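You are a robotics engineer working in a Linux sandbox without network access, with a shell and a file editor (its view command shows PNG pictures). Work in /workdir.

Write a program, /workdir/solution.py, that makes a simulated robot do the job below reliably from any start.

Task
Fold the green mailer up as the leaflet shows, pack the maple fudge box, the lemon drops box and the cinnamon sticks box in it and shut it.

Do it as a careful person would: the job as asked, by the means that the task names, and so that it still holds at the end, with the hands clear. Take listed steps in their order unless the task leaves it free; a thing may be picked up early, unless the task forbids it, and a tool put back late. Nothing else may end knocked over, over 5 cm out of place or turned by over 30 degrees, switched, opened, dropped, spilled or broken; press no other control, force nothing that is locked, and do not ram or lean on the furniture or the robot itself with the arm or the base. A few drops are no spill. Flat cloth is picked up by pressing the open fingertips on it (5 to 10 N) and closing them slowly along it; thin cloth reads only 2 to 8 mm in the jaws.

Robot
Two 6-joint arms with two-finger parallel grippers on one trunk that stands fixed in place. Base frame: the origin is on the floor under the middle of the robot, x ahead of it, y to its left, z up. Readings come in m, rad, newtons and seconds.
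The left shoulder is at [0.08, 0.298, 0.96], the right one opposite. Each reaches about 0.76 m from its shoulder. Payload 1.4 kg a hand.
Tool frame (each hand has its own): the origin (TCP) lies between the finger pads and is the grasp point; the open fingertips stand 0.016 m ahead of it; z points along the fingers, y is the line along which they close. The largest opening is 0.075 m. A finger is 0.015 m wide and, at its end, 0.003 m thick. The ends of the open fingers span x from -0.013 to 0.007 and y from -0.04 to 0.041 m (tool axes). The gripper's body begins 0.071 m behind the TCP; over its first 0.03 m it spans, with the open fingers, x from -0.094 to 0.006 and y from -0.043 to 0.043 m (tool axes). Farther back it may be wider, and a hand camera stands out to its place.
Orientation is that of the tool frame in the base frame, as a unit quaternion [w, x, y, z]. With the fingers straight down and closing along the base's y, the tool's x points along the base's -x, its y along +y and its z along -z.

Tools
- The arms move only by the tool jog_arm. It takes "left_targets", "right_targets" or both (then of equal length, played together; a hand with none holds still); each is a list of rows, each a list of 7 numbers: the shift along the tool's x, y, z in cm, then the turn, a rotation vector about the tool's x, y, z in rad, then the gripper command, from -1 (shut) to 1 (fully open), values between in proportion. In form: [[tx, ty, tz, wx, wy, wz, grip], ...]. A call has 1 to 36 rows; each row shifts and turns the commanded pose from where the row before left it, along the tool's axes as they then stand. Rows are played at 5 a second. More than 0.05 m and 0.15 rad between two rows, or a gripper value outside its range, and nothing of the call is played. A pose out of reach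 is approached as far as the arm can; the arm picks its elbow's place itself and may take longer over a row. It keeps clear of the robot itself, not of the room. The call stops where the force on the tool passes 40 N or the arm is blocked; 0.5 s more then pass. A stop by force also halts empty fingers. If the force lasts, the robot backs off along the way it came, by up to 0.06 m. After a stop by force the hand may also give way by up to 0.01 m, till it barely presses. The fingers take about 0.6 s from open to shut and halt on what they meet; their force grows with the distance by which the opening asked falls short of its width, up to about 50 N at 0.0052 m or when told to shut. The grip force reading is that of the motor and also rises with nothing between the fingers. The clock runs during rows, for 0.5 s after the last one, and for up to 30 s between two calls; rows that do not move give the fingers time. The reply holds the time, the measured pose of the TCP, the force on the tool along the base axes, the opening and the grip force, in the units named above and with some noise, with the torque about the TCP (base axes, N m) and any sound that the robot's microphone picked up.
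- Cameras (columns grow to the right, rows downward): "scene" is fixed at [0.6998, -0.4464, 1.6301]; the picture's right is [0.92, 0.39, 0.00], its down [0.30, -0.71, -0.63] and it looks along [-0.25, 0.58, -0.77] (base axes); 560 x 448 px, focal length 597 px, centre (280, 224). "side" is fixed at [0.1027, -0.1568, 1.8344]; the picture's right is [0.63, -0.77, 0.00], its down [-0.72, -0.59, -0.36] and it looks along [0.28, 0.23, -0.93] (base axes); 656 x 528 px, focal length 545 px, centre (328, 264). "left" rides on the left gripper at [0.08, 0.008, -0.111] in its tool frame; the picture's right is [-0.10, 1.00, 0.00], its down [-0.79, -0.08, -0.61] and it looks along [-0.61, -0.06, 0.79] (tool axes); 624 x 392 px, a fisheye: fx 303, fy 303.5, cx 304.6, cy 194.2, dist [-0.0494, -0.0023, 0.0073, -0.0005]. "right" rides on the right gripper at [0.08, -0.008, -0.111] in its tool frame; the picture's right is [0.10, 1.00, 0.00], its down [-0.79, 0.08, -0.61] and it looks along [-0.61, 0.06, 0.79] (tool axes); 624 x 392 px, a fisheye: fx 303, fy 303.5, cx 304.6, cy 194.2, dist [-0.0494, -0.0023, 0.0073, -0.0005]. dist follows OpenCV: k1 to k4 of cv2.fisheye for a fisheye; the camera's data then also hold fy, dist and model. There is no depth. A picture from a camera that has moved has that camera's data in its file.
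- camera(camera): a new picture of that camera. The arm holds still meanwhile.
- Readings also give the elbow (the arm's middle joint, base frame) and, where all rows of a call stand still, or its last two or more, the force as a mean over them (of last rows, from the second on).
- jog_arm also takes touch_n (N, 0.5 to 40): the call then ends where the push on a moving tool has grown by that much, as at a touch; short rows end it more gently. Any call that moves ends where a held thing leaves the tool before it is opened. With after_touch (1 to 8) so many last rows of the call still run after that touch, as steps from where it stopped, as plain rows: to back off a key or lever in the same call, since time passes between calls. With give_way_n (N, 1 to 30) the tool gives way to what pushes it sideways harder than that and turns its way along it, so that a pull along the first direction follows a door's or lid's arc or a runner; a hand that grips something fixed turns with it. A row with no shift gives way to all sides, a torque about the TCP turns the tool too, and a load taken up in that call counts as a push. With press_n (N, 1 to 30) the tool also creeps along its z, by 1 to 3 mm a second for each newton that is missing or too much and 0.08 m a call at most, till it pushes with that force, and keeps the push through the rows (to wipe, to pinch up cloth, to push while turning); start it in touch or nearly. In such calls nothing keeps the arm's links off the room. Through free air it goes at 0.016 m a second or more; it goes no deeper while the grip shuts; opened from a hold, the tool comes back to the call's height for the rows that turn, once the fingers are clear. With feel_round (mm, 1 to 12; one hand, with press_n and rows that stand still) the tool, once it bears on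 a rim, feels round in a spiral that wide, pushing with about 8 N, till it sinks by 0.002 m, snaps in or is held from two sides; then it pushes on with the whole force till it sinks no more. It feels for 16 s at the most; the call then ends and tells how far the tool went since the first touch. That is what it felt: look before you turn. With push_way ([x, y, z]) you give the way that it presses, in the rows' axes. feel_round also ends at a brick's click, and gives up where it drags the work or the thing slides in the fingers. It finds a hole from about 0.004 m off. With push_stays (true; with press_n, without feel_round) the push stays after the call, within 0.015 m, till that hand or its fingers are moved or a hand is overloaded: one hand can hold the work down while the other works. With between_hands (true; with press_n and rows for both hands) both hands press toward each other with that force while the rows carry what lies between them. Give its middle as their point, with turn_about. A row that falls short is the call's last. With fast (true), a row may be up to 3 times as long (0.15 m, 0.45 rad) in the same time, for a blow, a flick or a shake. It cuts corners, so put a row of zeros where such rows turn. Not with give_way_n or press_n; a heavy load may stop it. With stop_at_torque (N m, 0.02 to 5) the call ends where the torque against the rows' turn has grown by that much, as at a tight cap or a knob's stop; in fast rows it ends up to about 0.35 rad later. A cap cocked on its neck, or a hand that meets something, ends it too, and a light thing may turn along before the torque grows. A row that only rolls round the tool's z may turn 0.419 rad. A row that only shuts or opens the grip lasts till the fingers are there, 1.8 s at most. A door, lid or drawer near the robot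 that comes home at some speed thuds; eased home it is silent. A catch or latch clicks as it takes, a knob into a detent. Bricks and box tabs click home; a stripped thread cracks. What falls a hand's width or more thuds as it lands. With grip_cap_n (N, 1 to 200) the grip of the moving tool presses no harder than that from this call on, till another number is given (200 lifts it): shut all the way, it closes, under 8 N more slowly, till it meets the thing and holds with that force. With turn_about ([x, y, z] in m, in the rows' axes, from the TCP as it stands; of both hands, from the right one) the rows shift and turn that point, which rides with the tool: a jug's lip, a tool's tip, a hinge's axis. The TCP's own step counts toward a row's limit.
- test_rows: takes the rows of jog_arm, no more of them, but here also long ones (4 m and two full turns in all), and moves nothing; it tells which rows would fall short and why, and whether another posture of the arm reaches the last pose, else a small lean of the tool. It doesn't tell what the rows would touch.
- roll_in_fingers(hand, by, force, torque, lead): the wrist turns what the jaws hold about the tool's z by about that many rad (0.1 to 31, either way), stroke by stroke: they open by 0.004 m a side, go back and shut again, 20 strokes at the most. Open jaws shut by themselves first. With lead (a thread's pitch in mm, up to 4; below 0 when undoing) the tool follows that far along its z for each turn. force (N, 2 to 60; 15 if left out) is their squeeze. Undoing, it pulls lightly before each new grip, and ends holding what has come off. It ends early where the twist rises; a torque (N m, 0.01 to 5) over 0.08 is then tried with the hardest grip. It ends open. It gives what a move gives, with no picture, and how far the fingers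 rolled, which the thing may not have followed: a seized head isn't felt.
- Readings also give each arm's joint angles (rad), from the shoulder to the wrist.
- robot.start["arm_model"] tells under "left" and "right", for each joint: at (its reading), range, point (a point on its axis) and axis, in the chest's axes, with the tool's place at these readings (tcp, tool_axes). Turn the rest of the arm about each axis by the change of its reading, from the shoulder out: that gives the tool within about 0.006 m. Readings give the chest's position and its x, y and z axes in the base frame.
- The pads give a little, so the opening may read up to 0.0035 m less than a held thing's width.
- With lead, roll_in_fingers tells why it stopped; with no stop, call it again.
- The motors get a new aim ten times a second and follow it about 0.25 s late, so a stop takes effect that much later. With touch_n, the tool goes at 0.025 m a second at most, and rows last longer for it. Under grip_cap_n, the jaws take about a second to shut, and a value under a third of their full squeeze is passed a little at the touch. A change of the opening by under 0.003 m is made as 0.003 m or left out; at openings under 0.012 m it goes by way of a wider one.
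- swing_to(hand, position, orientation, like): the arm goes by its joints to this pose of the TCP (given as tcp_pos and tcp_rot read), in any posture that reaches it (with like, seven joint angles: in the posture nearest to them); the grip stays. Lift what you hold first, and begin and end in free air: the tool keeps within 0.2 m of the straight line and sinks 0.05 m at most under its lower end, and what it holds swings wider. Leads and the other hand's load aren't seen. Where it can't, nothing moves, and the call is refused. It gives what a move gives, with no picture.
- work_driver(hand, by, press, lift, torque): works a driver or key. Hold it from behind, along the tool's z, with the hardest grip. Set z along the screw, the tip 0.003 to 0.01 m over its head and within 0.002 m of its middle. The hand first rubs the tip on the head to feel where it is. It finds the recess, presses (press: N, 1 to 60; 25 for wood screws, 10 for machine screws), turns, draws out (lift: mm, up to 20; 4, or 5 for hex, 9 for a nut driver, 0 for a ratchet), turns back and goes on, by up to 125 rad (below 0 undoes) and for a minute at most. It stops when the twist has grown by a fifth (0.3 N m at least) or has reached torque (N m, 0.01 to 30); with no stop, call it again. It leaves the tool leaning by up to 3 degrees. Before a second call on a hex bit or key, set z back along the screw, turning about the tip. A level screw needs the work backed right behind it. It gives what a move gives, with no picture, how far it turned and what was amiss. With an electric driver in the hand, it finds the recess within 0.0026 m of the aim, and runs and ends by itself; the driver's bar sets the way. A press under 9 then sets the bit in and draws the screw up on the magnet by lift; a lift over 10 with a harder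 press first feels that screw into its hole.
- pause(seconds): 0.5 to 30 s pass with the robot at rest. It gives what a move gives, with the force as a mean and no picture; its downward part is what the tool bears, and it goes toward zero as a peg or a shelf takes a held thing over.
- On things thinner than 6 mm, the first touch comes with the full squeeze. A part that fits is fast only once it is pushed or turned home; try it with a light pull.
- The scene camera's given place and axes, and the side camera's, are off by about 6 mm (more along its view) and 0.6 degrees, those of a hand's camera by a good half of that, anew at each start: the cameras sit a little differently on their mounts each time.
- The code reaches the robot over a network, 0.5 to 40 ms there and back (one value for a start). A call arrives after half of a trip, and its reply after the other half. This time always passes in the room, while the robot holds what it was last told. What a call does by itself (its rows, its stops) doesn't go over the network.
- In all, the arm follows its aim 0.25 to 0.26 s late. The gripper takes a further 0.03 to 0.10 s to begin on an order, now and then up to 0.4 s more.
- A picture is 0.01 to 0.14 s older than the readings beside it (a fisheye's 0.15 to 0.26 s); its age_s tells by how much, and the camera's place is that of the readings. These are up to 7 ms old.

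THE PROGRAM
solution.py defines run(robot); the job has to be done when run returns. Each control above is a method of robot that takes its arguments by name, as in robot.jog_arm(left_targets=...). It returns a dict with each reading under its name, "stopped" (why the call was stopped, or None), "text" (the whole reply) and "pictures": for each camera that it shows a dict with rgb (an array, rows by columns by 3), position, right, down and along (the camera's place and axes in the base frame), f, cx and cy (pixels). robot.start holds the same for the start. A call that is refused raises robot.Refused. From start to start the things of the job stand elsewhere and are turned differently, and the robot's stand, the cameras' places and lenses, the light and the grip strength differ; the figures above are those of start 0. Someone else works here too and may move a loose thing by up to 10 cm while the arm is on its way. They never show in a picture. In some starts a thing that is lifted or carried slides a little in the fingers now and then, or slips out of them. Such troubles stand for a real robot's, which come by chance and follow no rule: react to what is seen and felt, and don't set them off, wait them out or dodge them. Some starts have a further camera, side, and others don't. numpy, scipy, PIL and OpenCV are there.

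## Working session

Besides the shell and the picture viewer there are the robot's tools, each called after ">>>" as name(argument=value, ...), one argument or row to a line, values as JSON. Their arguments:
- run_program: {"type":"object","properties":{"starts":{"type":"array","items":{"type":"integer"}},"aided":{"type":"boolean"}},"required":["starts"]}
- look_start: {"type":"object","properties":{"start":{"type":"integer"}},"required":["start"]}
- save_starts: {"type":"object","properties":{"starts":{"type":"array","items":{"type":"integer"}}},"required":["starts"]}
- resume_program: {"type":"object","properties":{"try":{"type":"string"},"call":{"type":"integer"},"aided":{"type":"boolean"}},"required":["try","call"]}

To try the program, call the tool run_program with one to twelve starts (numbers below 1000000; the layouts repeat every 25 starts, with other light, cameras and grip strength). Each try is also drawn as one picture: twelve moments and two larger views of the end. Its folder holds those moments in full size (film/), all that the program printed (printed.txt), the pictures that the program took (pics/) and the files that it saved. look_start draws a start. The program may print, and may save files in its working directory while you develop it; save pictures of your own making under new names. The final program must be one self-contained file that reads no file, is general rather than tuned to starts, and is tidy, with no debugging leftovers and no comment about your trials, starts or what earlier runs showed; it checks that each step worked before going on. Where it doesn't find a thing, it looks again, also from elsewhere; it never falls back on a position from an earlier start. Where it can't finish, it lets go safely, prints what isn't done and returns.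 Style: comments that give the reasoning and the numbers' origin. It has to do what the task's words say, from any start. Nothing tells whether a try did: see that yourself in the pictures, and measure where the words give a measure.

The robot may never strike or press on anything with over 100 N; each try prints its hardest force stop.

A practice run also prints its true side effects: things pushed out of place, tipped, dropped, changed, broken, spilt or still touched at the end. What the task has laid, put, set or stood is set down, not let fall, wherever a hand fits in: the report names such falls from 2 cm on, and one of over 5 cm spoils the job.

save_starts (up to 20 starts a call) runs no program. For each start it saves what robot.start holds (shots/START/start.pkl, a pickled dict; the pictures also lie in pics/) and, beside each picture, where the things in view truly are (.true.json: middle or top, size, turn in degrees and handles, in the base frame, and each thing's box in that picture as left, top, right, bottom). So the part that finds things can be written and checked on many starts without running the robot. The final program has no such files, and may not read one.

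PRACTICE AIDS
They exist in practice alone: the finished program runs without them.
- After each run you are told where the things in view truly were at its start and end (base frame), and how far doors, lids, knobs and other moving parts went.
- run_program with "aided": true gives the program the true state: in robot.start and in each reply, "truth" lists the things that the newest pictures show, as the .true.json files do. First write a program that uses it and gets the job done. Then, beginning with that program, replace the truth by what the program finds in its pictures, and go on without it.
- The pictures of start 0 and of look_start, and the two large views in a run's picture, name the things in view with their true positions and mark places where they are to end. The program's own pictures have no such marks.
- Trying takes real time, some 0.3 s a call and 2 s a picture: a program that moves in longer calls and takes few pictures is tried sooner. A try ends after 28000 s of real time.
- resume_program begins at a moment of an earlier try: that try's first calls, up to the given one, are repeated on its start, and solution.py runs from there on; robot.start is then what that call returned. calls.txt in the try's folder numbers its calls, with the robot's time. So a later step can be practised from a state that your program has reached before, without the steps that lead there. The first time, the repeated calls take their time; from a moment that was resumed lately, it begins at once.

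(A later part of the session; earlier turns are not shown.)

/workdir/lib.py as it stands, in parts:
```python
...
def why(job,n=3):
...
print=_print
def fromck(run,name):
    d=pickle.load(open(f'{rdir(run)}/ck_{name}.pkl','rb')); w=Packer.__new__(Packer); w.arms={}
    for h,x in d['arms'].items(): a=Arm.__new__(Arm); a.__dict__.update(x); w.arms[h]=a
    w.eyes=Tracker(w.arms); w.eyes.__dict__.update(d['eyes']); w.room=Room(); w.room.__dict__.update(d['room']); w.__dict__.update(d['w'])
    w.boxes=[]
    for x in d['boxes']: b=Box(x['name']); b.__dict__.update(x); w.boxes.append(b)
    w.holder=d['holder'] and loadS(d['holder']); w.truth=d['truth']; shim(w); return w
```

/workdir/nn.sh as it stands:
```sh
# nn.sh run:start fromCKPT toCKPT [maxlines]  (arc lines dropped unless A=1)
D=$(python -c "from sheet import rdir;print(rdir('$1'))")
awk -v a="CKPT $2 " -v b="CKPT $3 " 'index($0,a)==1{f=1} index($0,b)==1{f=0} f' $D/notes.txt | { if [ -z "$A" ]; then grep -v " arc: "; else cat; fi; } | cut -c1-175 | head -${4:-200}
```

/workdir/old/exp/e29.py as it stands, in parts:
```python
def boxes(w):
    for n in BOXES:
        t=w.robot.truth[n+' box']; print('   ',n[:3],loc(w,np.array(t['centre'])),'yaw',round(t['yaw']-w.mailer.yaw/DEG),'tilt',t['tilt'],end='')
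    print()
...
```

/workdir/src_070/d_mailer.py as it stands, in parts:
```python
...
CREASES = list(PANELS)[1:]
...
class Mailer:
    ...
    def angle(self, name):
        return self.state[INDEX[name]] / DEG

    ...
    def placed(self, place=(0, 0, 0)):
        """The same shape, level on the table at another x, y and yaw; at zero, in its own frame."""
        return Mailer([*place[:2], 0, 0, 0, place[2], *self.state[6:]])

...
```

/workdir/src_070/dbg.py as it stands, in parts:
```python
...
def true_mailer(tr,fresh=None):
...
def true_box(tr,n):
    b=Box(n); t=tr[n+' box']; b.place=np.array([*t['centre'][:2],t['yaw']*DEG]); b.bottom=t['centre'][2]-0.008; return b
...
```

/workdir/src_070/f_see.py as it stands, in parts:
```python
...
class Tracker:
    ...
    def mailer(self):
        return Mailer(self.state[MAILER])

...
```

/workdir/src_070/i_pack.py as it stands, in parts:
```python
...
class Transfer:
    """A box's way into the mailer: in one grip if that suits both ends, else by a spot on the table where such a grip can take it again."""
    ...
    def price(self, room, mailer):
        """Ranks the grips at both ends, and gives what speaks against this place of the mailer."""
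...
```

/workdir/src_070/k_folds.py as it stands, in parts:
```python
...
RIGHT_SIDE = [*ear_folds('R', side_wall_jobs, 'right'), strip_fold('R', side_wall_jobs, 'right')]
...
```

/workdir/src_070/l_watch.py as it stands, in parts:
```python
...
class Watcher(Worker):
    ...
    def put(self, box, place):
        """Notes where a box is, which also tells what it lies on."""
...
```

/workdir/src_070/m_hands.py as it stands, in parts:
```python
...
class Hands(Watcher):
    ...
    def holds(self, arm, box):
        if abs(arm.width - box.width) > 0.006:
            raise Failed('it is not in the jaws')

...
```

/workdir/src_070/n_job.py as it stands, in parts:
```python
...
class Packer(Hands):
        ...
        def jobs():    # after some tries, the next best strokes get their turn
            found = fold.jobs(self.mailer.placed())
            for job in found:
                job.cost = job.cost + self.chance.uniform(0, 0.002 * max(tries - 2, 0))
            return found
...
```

```bash
cd /workdir && cat x_run.py mk.sh lib.py; sed -n 1,145p src/dbg.py | cut -c1-200 | head -150
```

```text
def verr(w,st):
    t=tm(w.robot); m=Mailer(st[MAILER]); fr=LOG[-1]['fresh']; ab=lambda n:n.replace('front ear ','fe').replace('back ear ','be').replace(' ','')
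    return str(((m.place-t.place)*[1e3,1e3,1/DEG]).round())+' '+' '.join(f"{ab(n)}:{t.angle(n):.0f}>{m.angle(n):.0f}" for n in CREASES if abs(t.angle(n)-m.angle(n))>4 and tname(n) in fr and n[:3]!='top')
def judged(w,k,f,main):
    if w.robot.truth: say(f"   {w.robot.n} see{k} {f.found.sum()}/{len(f.found)}{'' if f.matches else ' NO'}{'' if all(map(f.sure_of,main)) else ' ??'}",[f'{n} {f.state[INDEX[n]]/DEG:.0f}' for n in main],verr(w,f.state),'|',angs(w.robot))
    else: say(f"   {w.robot.n} see{k} {f.found.sum()}/{len(f.found)}{'' if f.matches else ' NO'}{'' if all(map(f.sure_of,main)) else ' ??'}",[f'{n} {f.state[INDEX[n]]/DEG:.0f}' for n in main])
def aimed(w,box,score,p):
    if not w.robot.truth: return
    b=true_box(w.robot.truth,box.name); say('     aim',round(score,2),((p-b.place)[:2]*1000).round(1),round(((p[2]-b.place[2])/DEG+90)%180-90,1))
Watcher.judged,Watcher.aimed=judged,aimed
_check,_inspect,_locate=Watcher.check,Watcher.inspect,Watcher.locate
def check(w,views):
    h=views[0].name; rel=lambda:loc(w,w.arms[h].pose()[0]); b=rel(); ok=_check(w,views); say('   look',w.robot.n,h,len(views),'' if ok else 'NO MATCH',(rel()-b).round(0),verr(w,w.eyes.state) if w.robot.truth else ''); return ok
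def inspect(w,hand,result):
    w.info=dict(before=w.eyes.state.copy(),result=result); _inspect(w,hand,result); w.info=None
def locate(w,box):
    w.info=dict(box=box.name); _locate(w,box); w.info=None
    if w.robot.truth: b=true_box(w.robot.truth,box.name); say('    ',w.robot.n,box.name,box.packed,'true',loc(w,np.r_[b.place[:2],b.bottom]),round((b.place[2]-w.mailer.yaw)/DEG),'tilt',w.robot.truth[box.name+' box']['tilt'],'err',((box.place-b.place)[:2]*1000).round())
Watcher.check,Watcher.inspect,Watcher.locate=check,inspect,locate
def main(w): whole(w)
# usage: mk.sh exp.py [run:start/ckpt ...]
cd /workdir; cat src/[a-w]_*.py src/dbg.py $1 > solution.py; shift
for s in "$@"; do D=$(python -c "from sheet import rdir;print(rdir('${s%/*}'))"); echo "CK.append('$(base64 -w0 $D/ck_${s#*/}.pkl)')" >> solution.py; echo $(basename $D) $(grep "CKPT ${s#*/} " $D/notes.txt); done
python -c "import ast;ast.parse(open('solution.py').read())"
import glob as _g
for _f in sorted(_g.glob('/workdir/src/[a-w]_*.py'))+['/workdir/src/dbg.py']: exec(compile(open(_f).read(),_f,'exec'))
from tt import truth,start
from sheet import load,sheet,rdir
def overlay(view,M,k=2):
    im=cv2.resize(view.data['rgb'],None,fx=k,fy=k,interpolation=cv2.INTER_CUBIC); e=Edges(view,M)
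    o,fd=e.find(view,np.full(len(e.far),3.0))
    for u,f,g in zip(e.pixels,e.kind,fd): cv2.circle(im,(int((u[0]+.5)*k),int((u[1]+.5)*k)),2 if g else 3,[(255,0,255),(255,255,0),(0,255,255)][f] if g else (255,0,0),-1)
    return im
_JI=Job.__init__
def _ji(self,steps,options,tips,*a,**k):
    self.all=(options,np.broadcast_to(tips,(len(options),3))); _JI(self,steps,options,tips,*a,**k)
Job.__init__=_ji
def why(job,n=3):
    O,T=job.all; S=np.array([hand_room(*s.pose(O,T),s.opening,s.mailer,s.touch) for s in job.steps]); print('best per step',(S.max(1)*1000).round(0))
    for k in np.argsort(-S.min(0))[:n]:
        print(' z',O[k][:,2].round(2),'x',O[k][:,0].round(2),(S[:,k]*1000).round(0))
        s=job.steps[S[:,k].argmin()]; p,R=s.pose(O[k],T[k]); c=p+HAND_BALLS[:,:3]@R.T; f=finger_points(p,R,s.opening)
        out={}
        for nme in PANELS:
            a=(s.mailer.gap(c,[nme])-HAND_BALLS[:,3]); b=min(s.mailer.gap(f,[nme]).min(),finger_gap((s.mailer.rims([nme])-p)@R,s.opening).min())
            if a.min()<0.008: out[nme+' ball%d'%a.argmin()]=round(a.min()*1000)
            if b<0.004: out[nme]=round(b*1000)
        print('   ',out,'table',round((f[:,2].min()-TABLE)*1000),round(((c[:,2]-HAND_BALLS[:,3]).min()-TABLE)*1000))
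def reach(job,r,hand,P,n=2,rest=None):
    "per step: joint room (rad) and clearance (mm) of the best options"
    Q=np.array([inverse(hand,*to_room(P,p,R)) for p,R in job.poses]); J=joint_room(Q)
    C=np.array([r.clearance(hand,q,s.opening,rest,s.mailer,P) for q,s in zip(Q,job.steps)])
    for k in np.argsort(-C.min(0))[:n]:
        i=C[:,k].argmin(); print(hand,'z',job.options[k][:,2].round(2),'x',job.options[k][:,0].round(2),(C[:,k]*1000).round(0),'q',Q[i,k].round(2))
print=_print

def fromck(run,name):
    d=pickle.load(open(f'{rdir(run)}/ck_{name}.pkl','rb')); w=Packer.__new__(Packer); w.arms={}
    for h,x in d['arms'].items(): a=Arm.__new__(Arm); a.__dict__.update(x); w.arms[h]=a
    w.eyes=Tracker(w.arms); w.eyes.__dict__.update(d['eyes']); w.room=Room(); w.room.__dict__.update(d['room']); w.__dict__.update(d['w'])
    w.boxes=[]
    for x in d['boxes']: b=Box(x['name']); b.__dict__.update(x); w.boxes.append(b)
    w.holder=d['holder'] and loadS(d['holder']); w.truth=d['truth']; shim(w); return w

import pickle
np.set_printoptions(precision=3, suppress=True, linewidth=200, formatter={'float':lambda v:f'{v:.4g}' if abs(v)>1e-4 else '0'})
LOG=[]; PREV={}
class Spy:
    def __init__(s,robot): s.robot=robot; s.start=robot.start; s.Refused=robot.Refused; s.last=robot.start; s.truth={}; s.note(robot.start); s.n=0; s.keys=set()
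    def note(s,r):
        for t in r.get('truth') or []: s.truth[t['name']]=t
    def __getattr__(s,k):
        f=getattr(s.robot,k)
        def g(**kw):
            r=f(**kw); s.note(r); s.n+=1
            for a in r:
                if a not in s.start and a not in s.keys and a not in('taken','left_mean force','right_mean force') and not any(x in a for x in('allow a turn','stopped in','out of reach','stops so far'
            if 'left_tcp_pos' in r: s.last={a:b for a,b in r.items() if a not in('pictures','truth','text')}
            LOG.append(dict(call=k,n=s.n,kw=kw if k=='camera' else None,r=s.last,truth=dict(s.truth),fresh=[t['name'] for t in r.get('truth') or []],pic=r['pictures'][kw['camera']] if k=='camera' else
            return r
        return g
    def ang(s): return {k[13:]:t['now'] for k,t in s.truth.items() if 'now' in t and abs(t['now'])>0.3}
    def frame(s):
        m=s.truth['green mailer']; return np.array([*m['centre'][:2],0.75]),turn([0,0,m['yaw']*DEG])
def savelog(): pickle.dump(LOG,open('log.pkl','wb'))
def tname(n):
    s={'L':'left ','R':'right '}.get(n[-1],''); n=n[:-2] if s else n
    return 'green mailer '+s+{'front':'front wall','back':'back wall','tuck':'tuck flap','wing':'lid wing','outer':'outer wall','top':'wall top','inner':'inner wall'}.get(n,n)
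def true_mailer(tr,fresh=None):
    m=tr['green mailer']; st=np.zeros(6+len(CREASES)); st[:2]=m['centre'][:2]; st[5]=m['yaw']*DEG
    for n in CREASES:
        if tname(n) in tr: st[INDEX[n]]=tr[tname(n)]['now']*DEG
    if fresh:
        ax=turn(st[5]*Z); get=lambda n,k:np.array(tr[tname(n)][k]); has=lambda n:tname(n) in fresh
        def el(n,sg):
            a=ax.T@get(n,'axis')*(-SIDES[n[-1]]); a=a*sg; return np.arctan2(a[2],a[1]*sg)
        for wall,sg in(('back',1),('front',-1)):
            for sd in 'LR':
                if not has(wall) and has(f'{wall} ear {sd}'): st[INDEX[wall]]=el(f'{wall} ear {sd}',sg)
        if not(has('back') or has('back ear L') or has('back ear R')) and has('lid'):
            a=ax.T@(get('lid','pivot')-[*st[:2],TABLE+.0015]); st[INDEX['back']]=np.arctan2(a[2],a[1]-.0566)
        for sd in 'LR':
            if not has('lid') and has('wing '+sd): st[INDEX['lid']]=(el('wing '+sd,1)+1)%(2*np.pi)-1-st[INDEX['back']]
        for n in ('front','back','lid'):
            if not has(n): tr[tname(n)]={**tr.get(tname(n),{}),'now':round(st[INDEX[n]]/DEG,1)}
        M=Mailer(st); A=[];B=[]
        for n in CREASES:
            if tname(n) in fresh:
                P=PANELS[n]; R,t=M.frames[n]; v=t+R@(P.crease+P.axis*dot(P.middle-P.crease,P.axis))
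                if n[:-2] in('outer','top','inner') or n in('front','back','lid','tuck'): A.append(v[:2]-st[:2]); B.append(np.array(tr[tname(n)]['pivot'][:2])-st[:2])
        if A:
            A=np.array(A);B=np.array(B); st[5]+=np.sum(A[:,0]*B[:,1]-A[:,1]*B[:,0])/(np.sum(A*A)+0.004)
    return Mailer(st)
def tm(robot): return true_mailer(robot.truth,LOG[-1]['fresh'] if LOG else [t['name'] for t in robot.start.get('truth') or []])
def angs(robot):
    t=tm(robot); fr=LOG[-1]['fresh'] if LOG else []; ab=lambda n:n.replace('front ear ','fe').replace('back ear ','be').replace(' ','')
    ch=[n for n in CREASES if abs(t.angle(n)-PREV.get(n,0))>1.5]; PREV.update({n:t.angle(n) for n in ch})
    return ' '.join(f"{ab(n)}{'=' if tname(n) in fr else '~'}{t.angle(n):.0f}" for n in ch)+(f" TILT{robot.truth['green mailer']['tilt']}" if robot.truth['green mailer']['tilt']>1 else '')
def cmp(w,tag=''):
    t=tm(w.robot); m=w.mailer; fr=LOG[-1]['fresh']
    print(tag,'n',w.robot.n,'pose err',((m.state[:2]-t.state[:2])*1000).round(1),round((m.yaw-t.yaw)/DEG,1),{n:(round(t.angle(n),1),round(m.angle(n),1)) for n in CREASES if tname(n) in fr and abs(m.an
def sync(w,pose=True):
    t=tm(w.robot)
    fr=LOG[-1]['fresh'] if LOG else [x['name'] for x in w.robot.start.get('truth') or []]
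    for n in CREASES: w.eyes.expect({n:t.angle(n)},0.5 if tname(n) in fr else 4)
    if pose:
        for k,s in ((0,0.0007),(1,0.0007),(5,0.003)): w.eyes.reset(k,t.state[k],s)
def loc(w,p): m=w.mailer; return (m.axes.T@(p-m.origin)*1000).round(1)
NOTES=[]
def say(*a):
    NOTES.append(' '.join(map(str,a)))
_print=print
def print(*a,**k):
    say(*a)
    if str(a[0]).startswith(('While','FAILED','Trace','calls','Not','The')): _print(*a,**k)
def _note(w,tag,stroke,step):
    A=w.arms[stroke.hand]; ax=turn(stroke.place[2]*Z); extra=[]
    if 'green mailer' in w.robot.truth:
        t=tm(w.robot); m=w.mailer; extra=[angs(w.robot),*(['moved',mv.round(0)] if np.abs(mv:=np.r_[loc(w,t.origin)[:2],(t.yaw-m.yaw)/DEG]).max()>1.5 else [])]
    say(f'  {w.robot.n} {tag}: off',(-ax.T@w.miss(stroke,step)*1000).round(0),*(['rot',ro.round(0)] if np.abs(ro:=ax.T@turn_of(A.pose()[1]@stroke.pose(step)[1].T)/DEG).max()>2.5 else []),*(['w',round(
Worker.note=_note
def _played(w,paths):
    for key in w.reply:
        if 'hand out of reach' in key: print(key[:10], key[58:], w.reply[key])
    for hand in paths:
        a = w.arms[hand]; e = np.linalg.norm(a.sent[0] - a.pose_read[0]); dq = inverse(hand, *a.sent) - a.q_read
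        if w.reply['stopped']: print('  lag', hand, round(e * 1000), dq.round(2))
    if w.reply['stopped']: print('Stopped:', w.reply['stopped'][:70])
Body.played=_played
_views=Worker.views
def _v(w,cameras):
    V=_views(w,cameras); import sys
    for v,l in zip(V,LOG[-len(V):]):
        l['ctx']=dict(by=[sys._getframe(k).f_code.co_name for k in (1,2,3)],arms={h:dict(a.__dict__) for h,a in w.arms.items()},state=w.eyes.state.copy(),spread=w.eyes.spread.astype(np.float32),held=w
    return V
Worker.views=_v
def true_box(tr,n):
    b=Box(n); t=tr[n+' box']; b.place=np.array([*t['centre'][:2],t['yaw']*DEG]); b.bottom=t['centre'][2]-0.008; return b
def snap(w,*c):
    for n in c or ('scene',): w.picture(n)
def ckpt(w,name,**extra):
    w.clock=w.reply.get('clock',0)
    d=dict(arms={h:dict(a.__dict__) for h,a in w.arms.items()},eyes={k:v for k,v in w.eyes.__dict__.items() if k!='arms'},room=dict(w.room.__dict__),truth=w.robot.truth,n=w.robot.n,extra=extra,
           boxes=[dict(b.__dict__) for b in w.boxes],holder=w.holder and saveS(w.holder),w={k:v for k,v in w.__dict__.items() if k not in('robot','arms','eyes','room','reply','seen','boxes','holder')}
    pickle.dump(d,open(f'ck_{name}.pkl','wb')); say('CKPT',name,'call',w.robot.n,'clock',w.reply.get('clock'),'wall',round(time.time()-T0))
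CK=[]; T0=time.time()
def restore(w):
    import base64
    d=min((pickle.loads(base64.b64decode(c)) for c in CK),key=lambda d:sum(np.linalg.norm(d['arms'][h]['pose_read'][0]-w.arms[h].pose_read[0]) for h in HANDS)+abs(d['w'].get('clock',0)-w.robot.start['
    for h,a in w.arms.items(): a.__dict__.update(d['arms'][h])
    for b,x in zip(w.boxes,d['boxes']): b.__dict__.update(x)
    w.eyes.__dict__.update(d['eyes']); w.room.__dict__.update(d['room']); w.__dict__.update(d['w']); w.robot.truth={**d['truth'],**w.robot.truth}; w.robot.n=d['n']; w.holder=d['holder'] and loadS(d['h
    return d['extra']
def run(robot):
    robot=Spy(robot); w=Packer(robot)
    try: main(w)
    except Failed as e: print('FAILED',e)
    except Exception:
        import traceback; print(traceback.format_exc())
    finally:
        try: w.hands_off()
        except Exception:
            import traceback; print(traceback.format_exc())
        print('calls',robot.n,'wall',round(time.time()-T0),'cpu',round(time.process_time())); savelog(); open('notes.txt','w').write('\n'.join(NOTES)+'\n')
def whole(w,until=None):
    T=[('survey',w.survey),('calib',w.calibrate)]
    for s,folds in (('F',FRONT),('A',WALLS),('B',RIGHT_SIDE),('C',None),('D',LID)):
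        if folds:
            T+=[(s,lambda f=folds:w.make_room_for(f))]+[(f'{s}{k}',lambda f=f,l=folds[k+1:]:w.make(f,l)) for k,f in enumerate(folds)]+[(s+'r',w.release)]
        else: T+=[(s,lambda:w.relocate(packing_places,w.boxes))]+[(f'C{k}',lambda k=k:w.pack(w.boxes[k],k)) for k in range(3)]
    T+=[('end',lambda:[[w.park(h) for h in HANDS],w.wait(3),w.inspect('left',{'lid':w.mailer.angle('lid')}),w.make(LID[-1],[]),print('The END')])]
    at=restore(w)['at'] if CK and w.robot.start['clock']>0 else 'survey'
    for name,f in T[[n for n,_ in T].index(at):]:
        ckpt(w,name,at=name)
        if name==until: break
        f()
def saveS(S):
    return dict(hand=S.hand,R=S.R,tip=S.tip,shift=S.shift,place=S.place,score=S.score,steps=[{**vars(s),'mailer':s.mailer.state,'against':None} for s in S.steps])
def loadS(d):
    S=Stroke.__new__(Stroke); S.press=18; S.__dict__.update(d); S.steps=[Step(**{**s,'mailer':Mailer(s['mailer'])}) for s in d['steps']]; return S
VERBOSE=False
def need(ok):
    if not ok: raise Failed('need')
def shim(w):
    if not w.room.edges and hasattr(w.room,'edge'): w.room.edges=[w.room.edge]
    if 'board' in w.room.blocks:
        for b in w.boxes:
            if b.place is not None and not b.packed: w.put(b,b.place)
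```

```bash
cd /workdir && grep -n "^class \|^def \|    def " src/f_see.py && sed -n '/^class Fit/,/^def find_mailer/p' src/f_see.py
```

```text
17:class View:
20:    def __init__(self, name, picture, arms, state):
33:    def like(self, tint, within):
37:    def place(self, state):
46:    def project(self, points):
57:    def rays(self, pixels):
67:    def sample(self, image, pixels):
70:    def robot_depth(self, pad=0.006):
96:    def shows(self, points, pixels=None):
104:    def values(self, image, points):
109:    def covered(self, mailer):
116:    def distance(self, mailer, pixels):
129:    def camera_motion(self, points):
137:    def slope(self, points, normals):
141:    def normals(self, points, along, outward):
148:def rim_samples():
167:class Edges:
174:    def __init__(self, view, mailer):
202:    def find(self, view, reach):
211:def likeliest(view, pixels, normals, reach, response):
215:    def profile(image, shift):
227:def green_ends(view, _, profile, green=None):
233:def brown_line(view, width, profile):
240:def light_step(view, _, profile):
246:class Fit:
249:    def __init__(self, state, spread, panel, kind, found, surprise):
255:    def support(self, crease):
259:    def sure_of(self, crease):
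264:class Tracker:
265:    def __init__(self, arms):
277:    def mailer(self):
280:    def reset(self, index, value, size):
285:    def expect(self, angles, size):
289:    def loosen(self, shift, angle):
294:    def moved_to(self, place):
298:    def rest(self, held):
308:    def flatten(self, point):
315:    def unflatten(self):
319:    def stir(self, names):
326:    def fork(self):
331:    def follow_arms(self):
342:    def solve(self, state, slopes, offsets, sigmas, groups, scale):
354:    def fit(self, views, rounds=7):
375:    def accept(self, state, spread):
379:    def fit_fingers(self, view):
class Fit:
    """The outcome of a fit. Nine in ten of the outline's samples are found when it is right, and fewer of those against other card."""

    def __init__(self, state, spread, panel, kind, found, surprise):
        self.state, self.spread, self.panel, self.found = state, spread, panel, found
        self.votes = np.where(found, 1, np.where(kind == 0, -1.5, -0.6))
        self.score = self.votes.sum() - surprise / 2
        self.matches = found.sum() >= 20 and self.score > 0.25 * len(found)

    def support(self, crease):
        """The votes of the edges that hang on a crease."""
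        return self.votes[np.isin(np.array(list(PANELS))[self.panel], SUBTREE[crease])]

    def sure_of(self, crease):
        votes = self.support(crease)
        return votes.sum() > max(10, 0.4 * len(votes)) and self.spread[INDEX[crease], INDEX[crease]] < (2.5 * DEG) ** 2


class Tracker:
    def __init__(self, arms):
        self.arms = arms
        size = np.zeros(MOUNT['side'].stop)
        size[MAILER] = [0.02, 0.02, 0.0003, 0.001, 0.001, 0.1] + [0.002] * len(CREASES)
        for name in CAMERAS:    # the task's figures for the mounts; for the joints, its 2 to 6 degrees
            size[MOUNT[name]] = np.array([0.006, 0.006, 0.009, 0.0105, 0.0105, 0.0105]) * (0.6 if name in HANDS else 1)
        for hand in HANDS:
            size[LASTING[hand]], size[PASSING[hand]] = [0.02, 0.03, 0.04, 0.04, 0.04, 0.04], PASSING_SIZE
        self.state, self.spread = np.zeros(len(size)), np.diag(size ** 2)
        self.posture = {hand: arms[hand].q_read for hand in HANDS}

    @property
    def mailer(self):
        return Mailer(self.state[MAILER])

    def reset(self, index, value, size):
        self.state[index] = value
        self.spread[index] = self.spread[:, index] = 0
        self.spread[index, index] = size ** 2

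    def expect(self, angles, size):
        for name, angle in angles.items():
            self.reset(INDEX[name], angle * DEG, size * DEG)

    def loosen(self, shift, angle):
        """The mailer may have slid by so many metres and turned by so many degrees."""
        for k, size in ((0, shift), (1, shift), (5, angle * DEG)):
            self.spread[k, k] += size ** 2

    def moved_to(self, place):
        for k, value, size in zip((0, 1, 5), place, (0.008, 0.008, 0.07)):
            self.reset(k, value, size)

    def rest(self, held):
        """With its back wall only a little up, the free blank tips over until its heavier lid lies on the table."""
        back = INDEX['back']
        tipped = not held and 3 < self.mailer.angle('back') < 40
        self.loosen(0.01 * abs(np.hypot(*self.state[3:5]) - tipped * self.state[back]), 0)
        for k, share, size in zip((2, 3, 4), tipped * np.r_[PANELS['back'].crease[1], -self.mailer.axes[:2, 0]], (0.0003, 0.001, 0.001)):
            self.reset(k, share * self.state[back], size * (1 + 6 * tipped))
            self.spread[k] += share * self.spread[back]
            self.spread[:, k] += share * self.spread[:, back]

    def flatten(self, point):
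        """Fingertips press on the blank, and on the inner wall that may lie there."""
        name = 'inner ' + 'LR'[int(point[0] > 0)]
        self.pressed = {name: min(self.mailer.angle(name), 10)} if abs(point[0]) > 0.17 else {}    # what such a crease springs back to
        self.expect(dict.fromkeys(self.pressed, 0), 1)
        self.rest(True)

    def unflatten(self):
        self.expect(self.pressed, 4)
        self.rest(False)

    def stir(self, names):
        """Work on some creases may have shifted the mailer, and moved the others within their friction."""
        self.loosen(0.003, 1)
        near = [PANELS[name].parent for name in names] + [name for name in CREASES if PANELS[name].parent in names]
        for name in CREASES:
            self.spread[INDEX[name], INDEX[name]] += (DEG * (0.5 if name.startswith('top') else 4 if name in near else 1)) ** 2

    def fork(self):
        twin = copy.copy(self)
        twin.state, twin.spread = self.state.copy(), self.spread.copy()
        return twin

    def follow_arms(self):
        for hand, arm in self.arms.items():
            moved = np.abs(arm.q_read - self.posture[hand])
            keep = np.exp(-np.minimum(moved, 0.02) * 10 - moved.sum() / 2)
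            s = PASSING[hand]
            self.state[s] *= keep
            self.spread[s] *= keep[:, None]
            self.spread[:, s] *= keep
            self.spread[s, s] += np.diag((1 - keep ** 2) * PASSING_SIZE ** 2)
            self.posture[hand], arm.error = arm.q_read, self.state[LASTING[hand]] + self.state[s]

    def solve(self, state, slopes, offsets, sigmas, groups, scale):
        """One robust Gauss-Newton step. Samples along one edge share their errors, so they count as three."""
        share = np.minimum(1, 3 / np.bincount(groups)[groups]) / sigmas ** 2
        wanted = offsets + slopes @ (state - self.state)
        prior, left = np.linalg.inv(self.spread), offsets
        for k in range(6):
            weight = share / (1 + (left / np.maximum(scale / 1.5 ** k, sigmas)) ** 2) ** 2
            spread = np.linalg.inv(prior + slopes.T * weight @ slopes)
            change = spread @ (slopes.T @ (weight * wanted))
            left = wanted - slopes @ change
        return self.state + change, spread, left

    def fit(self, views, rounds=7):
        """Fits the model's edges to the pictures."""
        state, spread = self.state, self.spread
        for k in range(rounds):
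            parts = []
            for n, view in enumerate(views):
                view.place(state)
                e = Edges(view, Mailer(state[MAILER]))
                pixel = view.data['f'] / e.far / 1000    # pixels to a millimetre
                doubt = np.sqrt(np.maximum(dot(e.slopes @ (spread + self.spread / 4 ** k), e.slopes), 0))
                reach = np.clip(2.5 * doubt + 2 + pixel, 3, 40)
                sigmas = np.hypot(0.4, 0.45 * pixel) * (1 + 0.4 * e.kind)
                parts.append((e.slopes, *e.find(view, reach), sigmas, e.edge + 200 * n, reach, e.panel, e.kind))
            slopes, offsets, found, sigmas, groups, reach, panel, kind = map(np.concatenate, zip(*parts))
            good = found.copy()
            if found.any():
                state, spread, left = self.solve(state, slopes[found], offsets[found], sigmas[found], groups[found], reach[found])
                good[found] = np.abs(left) < 2.5 * sigmas[found]
        surprise = (state - self.state) @ np.linalg.solve(self.spread, state - self.state)
        return Fit(state, spread, panel, kind, good, surprise)

    def accept(self, state, spread):
        self.state, self.spread = state, (spread + spread.T) / 2
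        self.follow_arms()

    def fit_fingers(self, view):
        """Finds a hand camera's seat from its own open fingertips, seen against the card."""
        state, opening = self.state, view.arms[view.name][1]
        # the dark fingers mirror some green, so here the plain excess of green tells card from finger
        card = 0.35 * view.excess / max(10, np.percentile(view.excess[120:240, 180:440], 75))
        t = np.linspace(0.1, 0.9, 6)[:, None]
        local = np.vstack([a + (b - a) * t for a, b in zip(FINGER_OUTLINE, FINGER_OUTLINE[1:])])
        along = np.repeat(np.diff(FINGER_OUTLINE, axis=0), len(t), 0)
        local, along, inward = (np.vstack([v * [1, s, 1] for s in (1, -1)]) for v in
                                (local + opening / 2 * Y, along, [0, 0.005, -0.02] - local))
        groups, shift = np.arange(len(local)) // len(t), np.zeros((len(local), 2))
        for k, reach in enumerate((4, 4, 3, 3)):
            view.place(state)
            p, R = view.tool[:2]
            points = p + local @ R.T
            pixels, normals = view.normals(points, along @ R.T, inward @ R.T)
            if k == 0:
                tries = np.stack(np.meshgrid(np.arange(-32, 33), np.arange(-26, 27)), -1).reshape(-1, 1, 2)
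                fit = np.clip(view.sample(card, pixels + tries - 2 * normals) - view.sample(card, pixels + tries + 2 * normals), -0.3, 0.3)
                shift = np.vstack([np.broadcast_to(tries[half.sum(1).argmax()], (half.shape[1], 2)) for half in np.split(fit, 2, 1)])
            offsets, found = likeliest(view, pixels + shift, normals, np.full(len(local), float(reach)), functools.partial(green_ends, view, 0, green=card))
            offsets, shift = offsets + dot(shift, normals), 0 * shift
            if min(half.mean() for half in np.split(found, 2)) < 0.5:
                return False
            slopes = np.einsum('nij,nj->ni', view.camera_motion(points), view.slope(points, normals))
            slopes[:, :MOUNT['left'].start] = 0
            state, spread, left = self.solve(state, slopes[found], offsets[found], np.full(found.sum(), 0.9), groups[found], np.full(found.sum(), 60.0 if k == 0 else 4.0))
        if np.median(np.abs(left)) > 1:
            return False
        self.accept(state, spread)
        return True
```

```bash
cd /workdir && sh nn.sh 70:39 C D 60; echo ======; sh nn.sh 70:50 A9 C 70
```

```text
CKPT C call 842 clock 1166.7 wall 1084
relocate [(['left'], 0.333, 0.109, -45)]
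   look 846 left 1  [0 0 0] [15 -4 -1] innerL:97>101
  853 hold: off [-1 1 1] w 2.5 F [2 0 2] Ft [-1 -3 3]  TILT2 moved [-5 -10 2]
  855 slid: off [-1 1 1] w 2.5 F [-6 1 1] Ft [-3 0 2] lid=-36 TILT2 moved [69 -54 46]
   862 see0 551/601 [] [13 -4 -1] innerL:97>101 | 
CKPT C0 call 862 clock 1215.7 wall 1138
--- maple fudge right 4 True
     aim 0.92 [7.1 -11.8] -1.3
  869 touch: off [-1 -3 7] w 74.7 F [-2 -1 12] Ft [3 7 0]  moved [-12 -6 1]
    height 13
While packing the maple fudge box: a finger has come down on it.
   874 see0 270/289 [] [13 -4 -1] innerL:97>101 | 
   locate maple fudge 0.03 1.54
     879 maple fudge False true [312.5 0.8 16] 0 tilt 0 err [10 -8]
FAILED the maple fudge box is not in the mailer
calls 881 wall 1182 cpu 96
======
CKPT A9 call 514 clock 708.8 wall 645
--- front nudge left 10
   look 517 left 1  [-1 1 2] [-11 0 0] feR:-39>4 innerR:6>0
  521 nudged: off [0 -6 -1] F [-1 -5 0] Ft [0 3 -2]  moved [-1 11 0]
   526 see0 511/600 ['front 92'] [-11 -1 0] feR:-39>8 innerR:5>1 | 
CKPT A10 call 526 clock 724.5 wall 662
--- outer L roll_strip left 7
   look 529 left 1  [-2 0 0] [-11 -1 0] feR:-39>8 innerR:5>1
table 0.0023
  lag left 15 [-0.03 -0.06 0.06 -0.06 -0.01 0.02]
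Stopped: stopped in row 2 (left hand): the force on the tool passed its limit a
While folding the outer L: the hand was held up.
   541 see0 588/708 ['outer L -1'] [-12 -1 0] feR:-39>10 innerR:5>1 | 
--- outer L roll_strip left 7
   look 544 left 1  [-1 3 0] [-13 -1 0] feR:-39>10 innerR:5>1
table 0.0003
  597 shut: off [2 3 2] w 16.5 F [-1 -1 1] Ft [-2 10 5] innerL=87 TILT2 moved [-3 13 -1]
  601 shut: off [-3 0 0] w 8.6 F [1 -4 -2] Ft [-2 7 5] front=88 back=86 topL=71 innerL=109 outerR=-4 innerR=9 TILT2 moved [-4 13 -1]
  KEY 606 heard click, click
  606 down15 clicks 2 g 21.8: off [-4 -6 -3] w 9.1 F [-1 -7 28] Ft [-1 11 -10] topL=80 innerL=100 outerR=0 innerR=4 moved [-4 13 -1]
   613 see0 425/537 ['outer L 88'] [-12 -1 0] innerL:99>80 feR:-39>14 | back~88
CKPT Ar call 613 clock 818.8 wall 780
CKPT B call 614 clock 822.8 wall 783
FAILED there is no place at which the back ear R can be folded
calls 616 wall 794 cpu 49
```

```bash
cd /workdir && cat src/i_pack.py; sed -n 96,213p src/h_jobs.py
```

```text
# ----------------------------------------------------------------- packing
# The three boxes, in the task's order (length, width, m). They only fit as a stack.
BOXES = {'maple fudge': (0.115, 0.052, 47), 'lemon drops': (0.100, 0.054, 80), 'cinnamon sticks': (0.108, 0.045, 7)}
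BOX_HEIGHT = 0.016
STACK_AT = np.array([0, -0.002, 0])    # a little to the front, so that the hand clears the lid
GRIP_HEIGHT = 0.006    # of the fingertips over a box's underside; any lower, and the hand meets the mailer's walls


def box_grips():
    """Grips across a box's width, as orientations, tool points (the middle of its underside) and costs."""
    options, along = family(Y, range(-60, 61, 5), [0]), np.array([0, -12, 12, -22, 22, -32, 32]) / 1000
    options, along = np.repeat(options, len(along), 0), np.tile(along, len(options))
    lowest = finger_points(0 * options[:, 0], options, 0)[..., 2].min(-1)
    tcp = along[:, None] * X + (GRIP_HEIGHT - lowest)[:, None] * Z
    return options, -np.einsum('nji,nj->ni', options, tcp), 0.1 * np.abs(along) + 0.00004 * from_upright(options)


GRIPS = box_grips()


class Box:
    def __init__(self, name):
        self.name, (self.length, self.width, self.hue) = name, BOXES[name]
        self.place, self.bottom, self.packed = None, None, False
        self.half = np.array([self.length, self.width, 0]) / 2
        self.points = np.array([self.half * [x, y, 0] + z * Z for x in (-1, -0.5, 0, 0.5, 1) for y in (-1, 1) for z in (0, BOX_HEIGHT)])

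    def block(self):
        return np.r_[self.place[:2], self.bottom], axes_of(self.place), -self.half, self.half + BOX_HEIGHT * Z


def set_job(bottom):
    """Taking a box from a level top, or putting it there."""
    low = Step(bottom * Z, FULL_OPEN, None, ('table',))
    return Job([low.but(point=low.point + 0.05 * Z), low], *GRIPS)


def stack_job(m, box, level):
    low = Step(STACK_AT + (TABLE + CARD + level * BOX_HEIGHT) * Z, box.width + 0.006 + 0.004 * level, m, ('front', 'back', 'floor', 'table'))
    return Job([low.but(point=STACK_AT + (TABLE + 0.095) * Z), low.but(point=STACK_AT + (TABLE + 0.06) * Z), low], *GRIPS)


def grip_stroke(job, hand, grip, score, place):
    return Stroke(job, hand, np.flatnonzero(job.kept == grip)[0], score, place)


class Transfer:
    """A box's way into the mailer: in one grip if that suits both ends, else by a spot on the table where such a grip can take it again."""

    def __init__(self, mailer, box, level):
        self.box, self.ends = box, np.array([box.place, box.place + np.pi * Z])
        self.fetch, self.stack, self.table = set_job(box.bottom), stack_job(mailer.placed(), box, level), set_job(TABLE)

    def price(self, room, mailer):
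        """Ranks the grips at both ends, and gives what speaks against this place of the mailer."""
        self.around = room.with_mailer(mailer).without(self.box.name)
        self.fetching = {hand: offered_ranks(self.fetch, self.around, hand, self.ends) for hand in HANDS}
        self.stacking = {hand: offered_ranks(self.stack, room.without(self.box.name), hand, mailer.place) for hand in HANDS}
        self.direct = max((both.max(), hand, *np.unravel_index(both.argmax(), both.shape))
                          for hand in HANDS for both in [np.minimum(self.fetching[hand], self.stacking[hand])])
        fetch, stack = (max(ranks.max() for ranks in by_hand.values()) for by_hand in (self.fetching, self.stacking))
        return ROOMY - max(self.direct[0], min(fetch, stack) - 0.006 if stack > 0 else -1)

    def plan(self, room, mailer):
        """The strokes that take the box and put it down, and whether it is then packed."""
        if self.price(room, mailer) > 1:
            return None
        score, hand, end, grip = self.direct
        if score > -0.002:
            return grip_stroke(self.fetch, hand, grip, score, self.ends[end]), grip_stroke(self.stack, hand, grip, score, mailer.place), True
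        enough = min(0.001, max(ranks.max() for ranks in self.fetching.values()) - 0.002)
        for spot in self.around.free_spots(self.box):
            if min(np.linalg.norm(spot[:2] - base[:2]) for base in BASE.values()) > 0.5:    # the reach of an upright hand
                continue
            both = np.array([spot, spot + np.pi * Z])
            there = {hand: offered_ranks(self.table, self.around, hand, both) for hand in HANDS}
            if max(np.minimum(there[hand], self.stacking[hand]).max() for hand in HANDS) < 0:
                continue
            for hand in HANDS:
                scores = np.minimum(self.fetching[hand][:, None], there[hand])
                if scores.max() > enough:
                    end, way, grip = np.unravel_index(scores.argmax(), scores.shape)
                    return (grip_stroke(self.fetch, hand, grip, scores.max(), self.ends[end]),
                            grip_stroke(self.table, hand, grip, scores.max(), both[way]), False)
        return None
            return gripping(m.bent({'back': a, 'lid': slope - a, wing: 0}), wing, s * 104, 210, opening, force=-force * unit([s * 0.15, 0, 1]))
        start = at(now, 0.07).but(point=m.on(wing, s * 104, 210), mailer=m)
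        arc = [at(a, force=np.interp(a, [95, peak], [0, 12])) for a in np.linspace(now, peak, 8)]
        after = m.bent({'back': rest, 'lid': -kept(peak - slope)})
        end = at(rest, 0.07).but(point=at(rest).point + 0.012 * Y, mailer=after)
        steps = [start.but(back=0.04, touch=()), start, start.but(opening=CARD, shut=True), *arc, at((peak + rest) / 2, force=6), at(rest), end,
                 end.but(point=end.point + s * 0.03 * X, back=0.03, touch=())]
        options = np.array([tool_axes(turn(s * a * DEG * Z) @ (-s * X), way * Z) for a in range(55, 81, 5) for way in (1, -1)])
        jobs.append(Job(steps, options, 0 * Z, 0.01 * np.abs(options[:, 0, 2])))
    return jobs


def hand_axes(along, camera, s=1):
    """An orientation given for the mailer's right side by the way of the fingers and of the camera; s = -1 mirrors it."""
    along, camera = np.array([along, camera]) * [s, 1, 1]
    return tool_axes(along, np.cross(along, camera))


LEANS = np.array([turn(np.array(v) * 9 * DEG) for v in itertools.product((0, -1, 1), repeat=3)])


def push_job(m, name, peak, keys, spare=16, openings=0.0, touch=()):
    """A fingertip pushes a panel over from its outer face and lets it come back.

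    Keys give, for some angles of the panel, the spot on it and the hand's orientation."""
    now, rest = m.angle(name), kept(peak)
    angles, xs, ys, axes = zip(*keys)
    orientation = Slerp(angles, Rotation.from_matrix(axes))

    def at(a):
        x, y, opening = (np.interp(a, angles, np.broadcast_to(values, len(keys))) for values in (xs, ys, openings))
        return pushing(m.bent({name: a}), name, x, y, opening, touch, swing=orientation(np.clip(a, angles[0], angles[-1])).as_matrix())
    start, end = at(now - spare).but(mailer=m, touch=touch), at(rest - spare).but(mailer=m.bent({name: rest}), touch=touch)
    arc = [at(a) for a in np.linspace(now, peak, 2 + int((peak - now) / 20))]
    steps = [start.but(back=0.045), start, *arc, at((peak + rest) / 2), at(rest), end, end.but(back=0.045)]
    tip = SHUT_TIP - np.sign(axes[0][:, 1] @ m.face(name)) * Y
    lowest = np.min([finger_points(*step.pose(LEANS, tip), step.opening)[..., 2].min(-1) for step in arc], 0)
    scraping = 2 * np.maximum(TABLE + 0.009 - lowest, 0)    # a finger that slides on the table jams
    return Job(steps, LEANS, tip, 0.008 * Rotation.from_matrix(LEANS).magnitude() + scraping, tip_first=arc[-1:])


def front_jobs(m, peak):
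    return [push_job(m, 'front', peak, [(a, s * 68, -112, hand_axes([-0.12, 0.1, -0.98], X, s)) for a in (0, 180)]) for s in SIDES.values()]


def ear_jobs(m, name, peak):
    """At first an ear is pushed low down: a higher push tips its wall in, and the ear then jams on the flat strip."""
    s, touch = SIDES[name[-1]], ('floor', 'table', 'outer ' + name[-1])
    m = m.bent({name: min(m.angle(name), -10)})    # a second push comes the same way as the first
    if name.startswith('front'):
        keys = [(-50, 85, [-0.3, 0, -0.95]), (-10, 67, [-0.45, 0.3, -0.84]), (60, 67, [-0.55, 0.3, -0.78]), (110, 88, [-0.62, 0.1, -0.78]),
                (150, 88, [-0.65, -0.13, -0.75])]
        return [push_job(m, name, peak, [(a, s * 129, -y, hand_axes(along, s * X, s)) for a, y, along in keys], 20, 0.0, touch)]
    # the wing hangs over a back ear: one finger of the open hand reaches in under it
    keys = [(-50, 85, [-0.54, -0.11, -0.83], [-0.72, -0.42, 0.53]), (-10, 67, [-0.38, -0.15, -0.91], [-0.88, -0.22, 0.4]),
            (60, 67, [-0.38, -0.1, -0.92], [-0.88, -0.22, 0.4]), (110, 88, [-0.32, 0.3, -0.9], [-0.8, -0.58, 0.1]),
            (150, 88, [-0.26, 0.59, -0.77], [-0.65, -0.69, -0.31])]
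    return [push_job(m, name, peak, [(a, s * 129, y, hand_axes(along, camera, s)) for a, y, along, camera in keys], 20, (0.05, 0.05, 0.05, 0.038, 0.026), touch)]


def nudge_jobs(m, wall):
    """Brings a wall back against the stop that its ears make, from wherever friction has left it."""
    if wall == 'front':
        name, spot, axes = wall, (-60, -112), hand_axes([0.05, 0.1, -1], X)
        states = [{wall: a} for a in (m.angle(wall) - 14, 88, 99)]
    else:
        name, spot, axes = 'wing L', (-130, 185), hand_axes([0.3, 0.1, -0.95], [0.6, -0.8, 0.1])
        states = [{wall: a, 'lid': m.angle('lid') + b} for a, b in ((m.angle(wall) - 8, -5), (88, 4), (91, 22))]
    start, *arc = (pushing(m.bent(state), name, *spot, swing=axes) for state in states)
    start = start.but(mailer=m, touch=())
    return [Job([start.but(back=0.04), start, *arc, start, start.but(back=0.04)], LEANS, SHUT_TIP, 0.008 * Rotation.from_matrix(LEANS).magnitude())]


# A strip's way up and over: the outer wall's angle, that of top and inner wall together, the spot on
# the inner wall that the one finger pushes (mm), the opening and the hand's lean. The top's crease only
# gives before the inner wall's if the push comes close to both. A fingertip does not slide that way
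# under load, so the strip is raised once, let back to where it stays, and taken anew lower down.
STRIP_WAY = ((12, 40, 220, 0, 42), (28, 44, 215, 0, 38), (58, 44, 213, 0, 34), (88, 42, 212, 0, 30),
             (66, 32, 212, 0, 34), (44, 22, 210, 0, 42), (44, 22, 188, 0, 42), (62, 34, 188, 0.03, 32), (80, 38, 188, 0.06, 16),
             (91, 48, 188, FULL_OPEN, 5), (91, 75, 192, FULL_OPEN, 0), (91, 100, 201, FULL_OPEN, 0), (90, 125, 210, FULL_OPEN, 0),
             (89, 140, 215, 0.06, 0), (89, 158, 212, 0.048, 0), (90, 176, 208, 0.036, 0), (90, 180, 205, WALL, 0))


def strip_jobs(m, side):
    """One finger raises a side strip and tips its inner wall over; the other then comes down outside the outer wall."""
    s, (outer, top, inner) = SIDES[side], (f'{part} {side}' for part in ('outer', 'top', 'inner'))
    ears = {f'{wall} ear {side}': 90 for wall in ('front', 'back')}
    now, touch, jobs = m.angle(inner) + m.angle(top), (outer, top, inner, *ears), []
    options, low = family(X, range(-30, 31, 10), [0]), np.clip(70 * np.sin(now * DEG) - 2, 5, 7)
    for y, tilt in itertools.product((-15, 0, 15), (0, 12)):
        arc = [pushing(m.bent({**ears, outer: a, top: b / 2, inner: b / 2}), inner, s * r, y, opening, touch, swing=turn(s * Y * max(lean, tilt) * DEG))
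               for a, b, r, opening, lean in STRIP_WAY]
        if now < 60:    # the fingertip goes in under the inner wall's edge, clear of the table, on which it would jam
            way = [Step(m.at(s * x, y, z), 0, m.bent({inner: b, top: 0}), ('table', inner), None, arc[0].swing)
                   for x, z, b in ((256, low, now), (234, low, max(now, 25)), (224, 17, 40), (214, 32, 55))] + arc
            first = [way[0].but(point=way[0].point + 0.04 * Z, mailer=m, touch=()), way[0].but(point=m.at(s * 256, y, -2), force=-3 * Z)]
        else:    # a strip that has come undone is still curled: the outer finger raises it by its outer wall
            way = []
            for a, opening, lean in [(a, FULL_OPEN, 45) for a in np.linspace(max(m.angle(outer) - 15, 8), 91, 5)] + [(91, 0.062, 20), (91, 0.052, tilt)]:
                bent, swing = m.bent({**ears, outer: a, inner: m.angle(inner) + 20 * (lean < 20)}), turn(s * Y * lean * DEG)
                way.append(Step(bent.on(outer, s * 152, y, -1.5) - s * opening * swing @ X, opening, bent, ('table', *touch), None, swing))
            way += arc[-4:]
            first = [way[0].but(back=0.06, mailer=m, touch=()), way[0]]
        steps = [*first, *way, Step(arc[-1].point + [-s * 0.01, 0, 0.065], 0.03, arc[-1].mailer)]
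        jobs.append(Job(steps, options, finger_tips(options, -s * X), 0.00005 * from_upright(options) + 0.002 * (tilt > 0)))
    return jobs


def wall_jobs(m, side):
    """The jaws take a finished side wall from above: the mailer's best handle."""
    strip = [f'{part} {side}' for part in ('outer', 'top', 'inner', 'front ear', 'back ear')]
    options = family(X, range(-40, 41, 10), [0])
    jobs = []
    for y in (0, -25, -40):
        down = Step(m.at(SIDES[side] * 90, y, 50), WALL, m, strip, force=-6 * Z, shut=True)
        around = down.but(opening=0.035, force=0 * Z, shut=False)
        jobs.append(Job([around.but(point=down.point + 0.06 * Z, touch=()), around, down], options, 0 * Z, 0.00005 * from_upright(options)))
    return jobs
```

```bash
cd /workdir && cat > t38.py <<'E'
from lib import *
w=fromck('70:39','C0'); b=w.boxes[0]; print(b.place,w.mailer.place,true_box(w.truth,b.name).place)
tb=true_box(w.truth,b.name).place
for d in ([0,0,0],[0.01,-0.008,0],[0.007,-0.012,0]):
    w.put(b,tb+d); T=Transfer(w.mailer,b,0); print(d,T.price(w.room,w.mailer),T.direct,{h:r.max() for h,r in T.fetching.items()},{h:r.max() for h,r in T.stacking.items()})
print({k:(v[0].round(3)) for k,v in w.room.blocks.items()})
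w=fromck('70:50','B'); m=w.mailer; print(m.place,{n:round(m.angle(n)) for n in CREASES}); t=true_mailer(w.truth); print(t.place,{n:round(t.angle(n)) for n in CREASES})
for f in RIGHT_SIDE: 
    J=f.jobs(m.placed()); print(f.name,[len(j.kept) for j in J],[len(j.kept) for j in f.holds(m.placed())])
    if not len(J[0].kept): why(J[0],1)
E
OMP_NUM_THREADS=1 python t38.py; sh nn.sh 70:42 F A2 50
```

```text
[0.5556 -0.1378 2.374] [0.334 0.1142 -0.78] [0.546 -0.133 -0.7854]
[0, 0, 0] 0.00798134997282635 (np.float64(0.004018650027173651), 'right', np.int64(0), np.int64(259)) {'left': np.float64(0.004200000000000123), 'right': np.float64(0.0102)} {'left': np.float64(0.003807936778594516), 'right': np.float64(0.004018650027173651)}
[0.01, -0.008, 0] 0.00798134997282635 (np.float64(0.004018650027173651), 'right', np.int64(0), np.int64(259)) {'left': np.float64(0.004000000000000234), 'right': np.float64(0.0102)} {'left': np.float64(0.003807936778594516), 'right': np.float64(0.004018650027173651)}
[0.007, -0.012, 0] 0.00798134997282635 (np.float64(0.004018650027173651), 'right', np.int64(0), np.int64(259)) {'left': np.float64(0.004000000000000234), 'right': np.float64(0.0102)} {'left': np.float64(0.003807936778594516), 'right': np.float64(0.004018650027173651)}
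{'leaflet': array([0.609, 0.369, 0.75]), 'board': array([0.62, -0.078, 0.75]), 'maple fudge': array([0.553, -0.145, 0.766]), 'lemon drops': array([0.62, -0.078, 0.766]), 'cinnamon sticks': array([0.68, -0.014, 0.766])}
[0.3534 0.2319 -1.652] {'front': 89, 'back': 89, 'lid': -34, 'tuck': 0, 'front ear L': 90, 'back ear L': 90, 'wing L': -1, 'outer L': 90, 'top L': 79, 'inner L': 101, 'front ear R': 14, 'back ear R': -35, 'wing R': -2, 'outer R': -1, 'top R': 1, 'inner R': 10}
[0.365 0.233 -1.658] {'front': 88, 'back': 88, 'lid': -35, 'tuck': 0, 'front ear L': 90, 'back ear L': 90, 'wing L': 0, 'outer L': 90, 'top L': 80, 'inner L': 99, 'front ear R': -39, 'back ear R': -36, 'wing R': -3, 'outer R': 0, 'top R': -2, 'inner R': 12}
back ear R [0] [6, 6, 4]
best per step [19 11 14 14 14 14 13 12 10 10 7 5 8 8 11 11 18]
 z [-0.01 -0.16 0.99] x [0.99 -0.16 -0.01] [14 11 13 11 7 7 6 -1 5 1 0 5 8 0 4 4 8]
    {'back ear R': 0} table 10 55
front ear R [27] [6, 6, 4]
outer R [3, 3, 3, 3, 1, 1] [6, 6, 4]
CKPT F call 38 clock 75.2 wall 48
relocate [(['left'], 0.322, 0.245, -66)]
   look 41 left 1  [-1 1 0] [-9 12 1] 
  45 hold: off [-2 0 1] w 69.8 F [1 0 11]  moved [14 4 -1]
  52 slid: off [3 2 2] rot [7 1 1] w 69.8 F [0 5 8]  moved [29 -4 0]
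   57 see0 572/591 [] [-11 12 1]  | 
CKPT F0 call 57 clock 97.5 wall 72
--- front pinch_ear left 8
   look 60 left 1  [0 1 1] [-11 12 1] 
   look 63 left 1  [0 0 0] [-11 12 1] 
  65 touch: off [1 0 3] w 74.9 F [-2 1 8]  moved [15 5 -1]
  KEY 66 every row is in reach 
press 18
felt 0.1
  69 shut: off [3 -4 -1] w 67.9 F [-2 2 22]  moved [15 2 -2]
  70 rolled: off [2 -3 0] w 67.7 F [-1 -4 19] front=6 feR=4 moved [15 2 -2]
  71 rolled: off [2 -5 0] w 63.6 F [-2 -4 15] front=14 feR=7 moved [15 2 -2]
  72 rolled: off [2 -4 1] w 63.1 F [-1 -5 13] front=29 moved [15 2 -1]
  73 rolled: off [2 -3 1] w 63.1 F [-2 -5 13] front=47 moved [15 2 -1]
  74 rolled: off [2 -3 1] w 63.1 F [-3 -5 12]  moved [15 2 -1]
   80 see0 370/383 ['front 22'] [-11 12 1]  | front=23 feR=0
CKPT F1 call 80 clock 133.3 wall 104
--- front raise_front left 2
   look 83 left 1  [1 -1 1] [-10 12 1] 
   look 86 left 1  [1 1 0] [-11 12 1] 
  89 touch: off [-1 0 2] w 74.9 F [0 0 10]  moved [16 5 -1]
  KEY 90 every row is in reach 
press 18
felt -0.3
left hand   row 2 (row 2: the arm would meet the robot's body; short by 0.003 m and 0.017 rad)
  94 shut: off [-4 -7 0] w 61.9 F [2 -1 21]  moved [16 2 -1]
  95 rolled: off [0 -3 1] w 61.7 F [1 -4 17] front=30 moved [16 2 -1]
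  96 rolled: off [0 -2 1] w 61.7 F [2 -4 15] front=38 moved [16 2 -1]
  97 rolled: off [0 -1 2] w 61.4 F [2 -3 15] front=54 moved [16 2 -1]
  98 rolled: off [1 1 1] w 61.0 F [1 -1 16] front=72 moved [16 2 -1]
  99 rolled: off [1 1 2] w 61.0 F [1 -2 14]  moved [16 2 -1]
  107 faces: off [1 -10 0] w 2.6 F [2 -5 15] front=87 moved [15 -7 -1]
  109 over: off [0 -9 10] w 9.6 F [0 -4 15] front=121 back=4 TILT4 moved [15 -7 -1]
   116 see0 580/600 ['front 69'] [-11 12 1]  | front=70 back=-0
CKPT Fr call 116 clock 191.6 wall 158
CKPT A call 116 clock 191.6 wall 158
relocate [(['left'], 0.357, 0.209, -91)]
   look 119 left 1  [1 -1 1] [-10 12 1] 
  126 hold: off [0 1 -1] w 2.4 F [-3 -3 1]  moved [16 4 -1]
  127 slid: off [-1 2 0] w 2.4 F [4 2 -2] front=68 moved [58 6 -25]
   134 see0 656/685 [] [-10 12 1]  | 
CKPT A0 call 134 clock 216.8 wall 183
--- inner L pinch left 12
   look 137 left 1  [0 1 -2] [-10 12 1] 
   look 144 left 1  [-1 -1 -1] [-10 11 1] 
```

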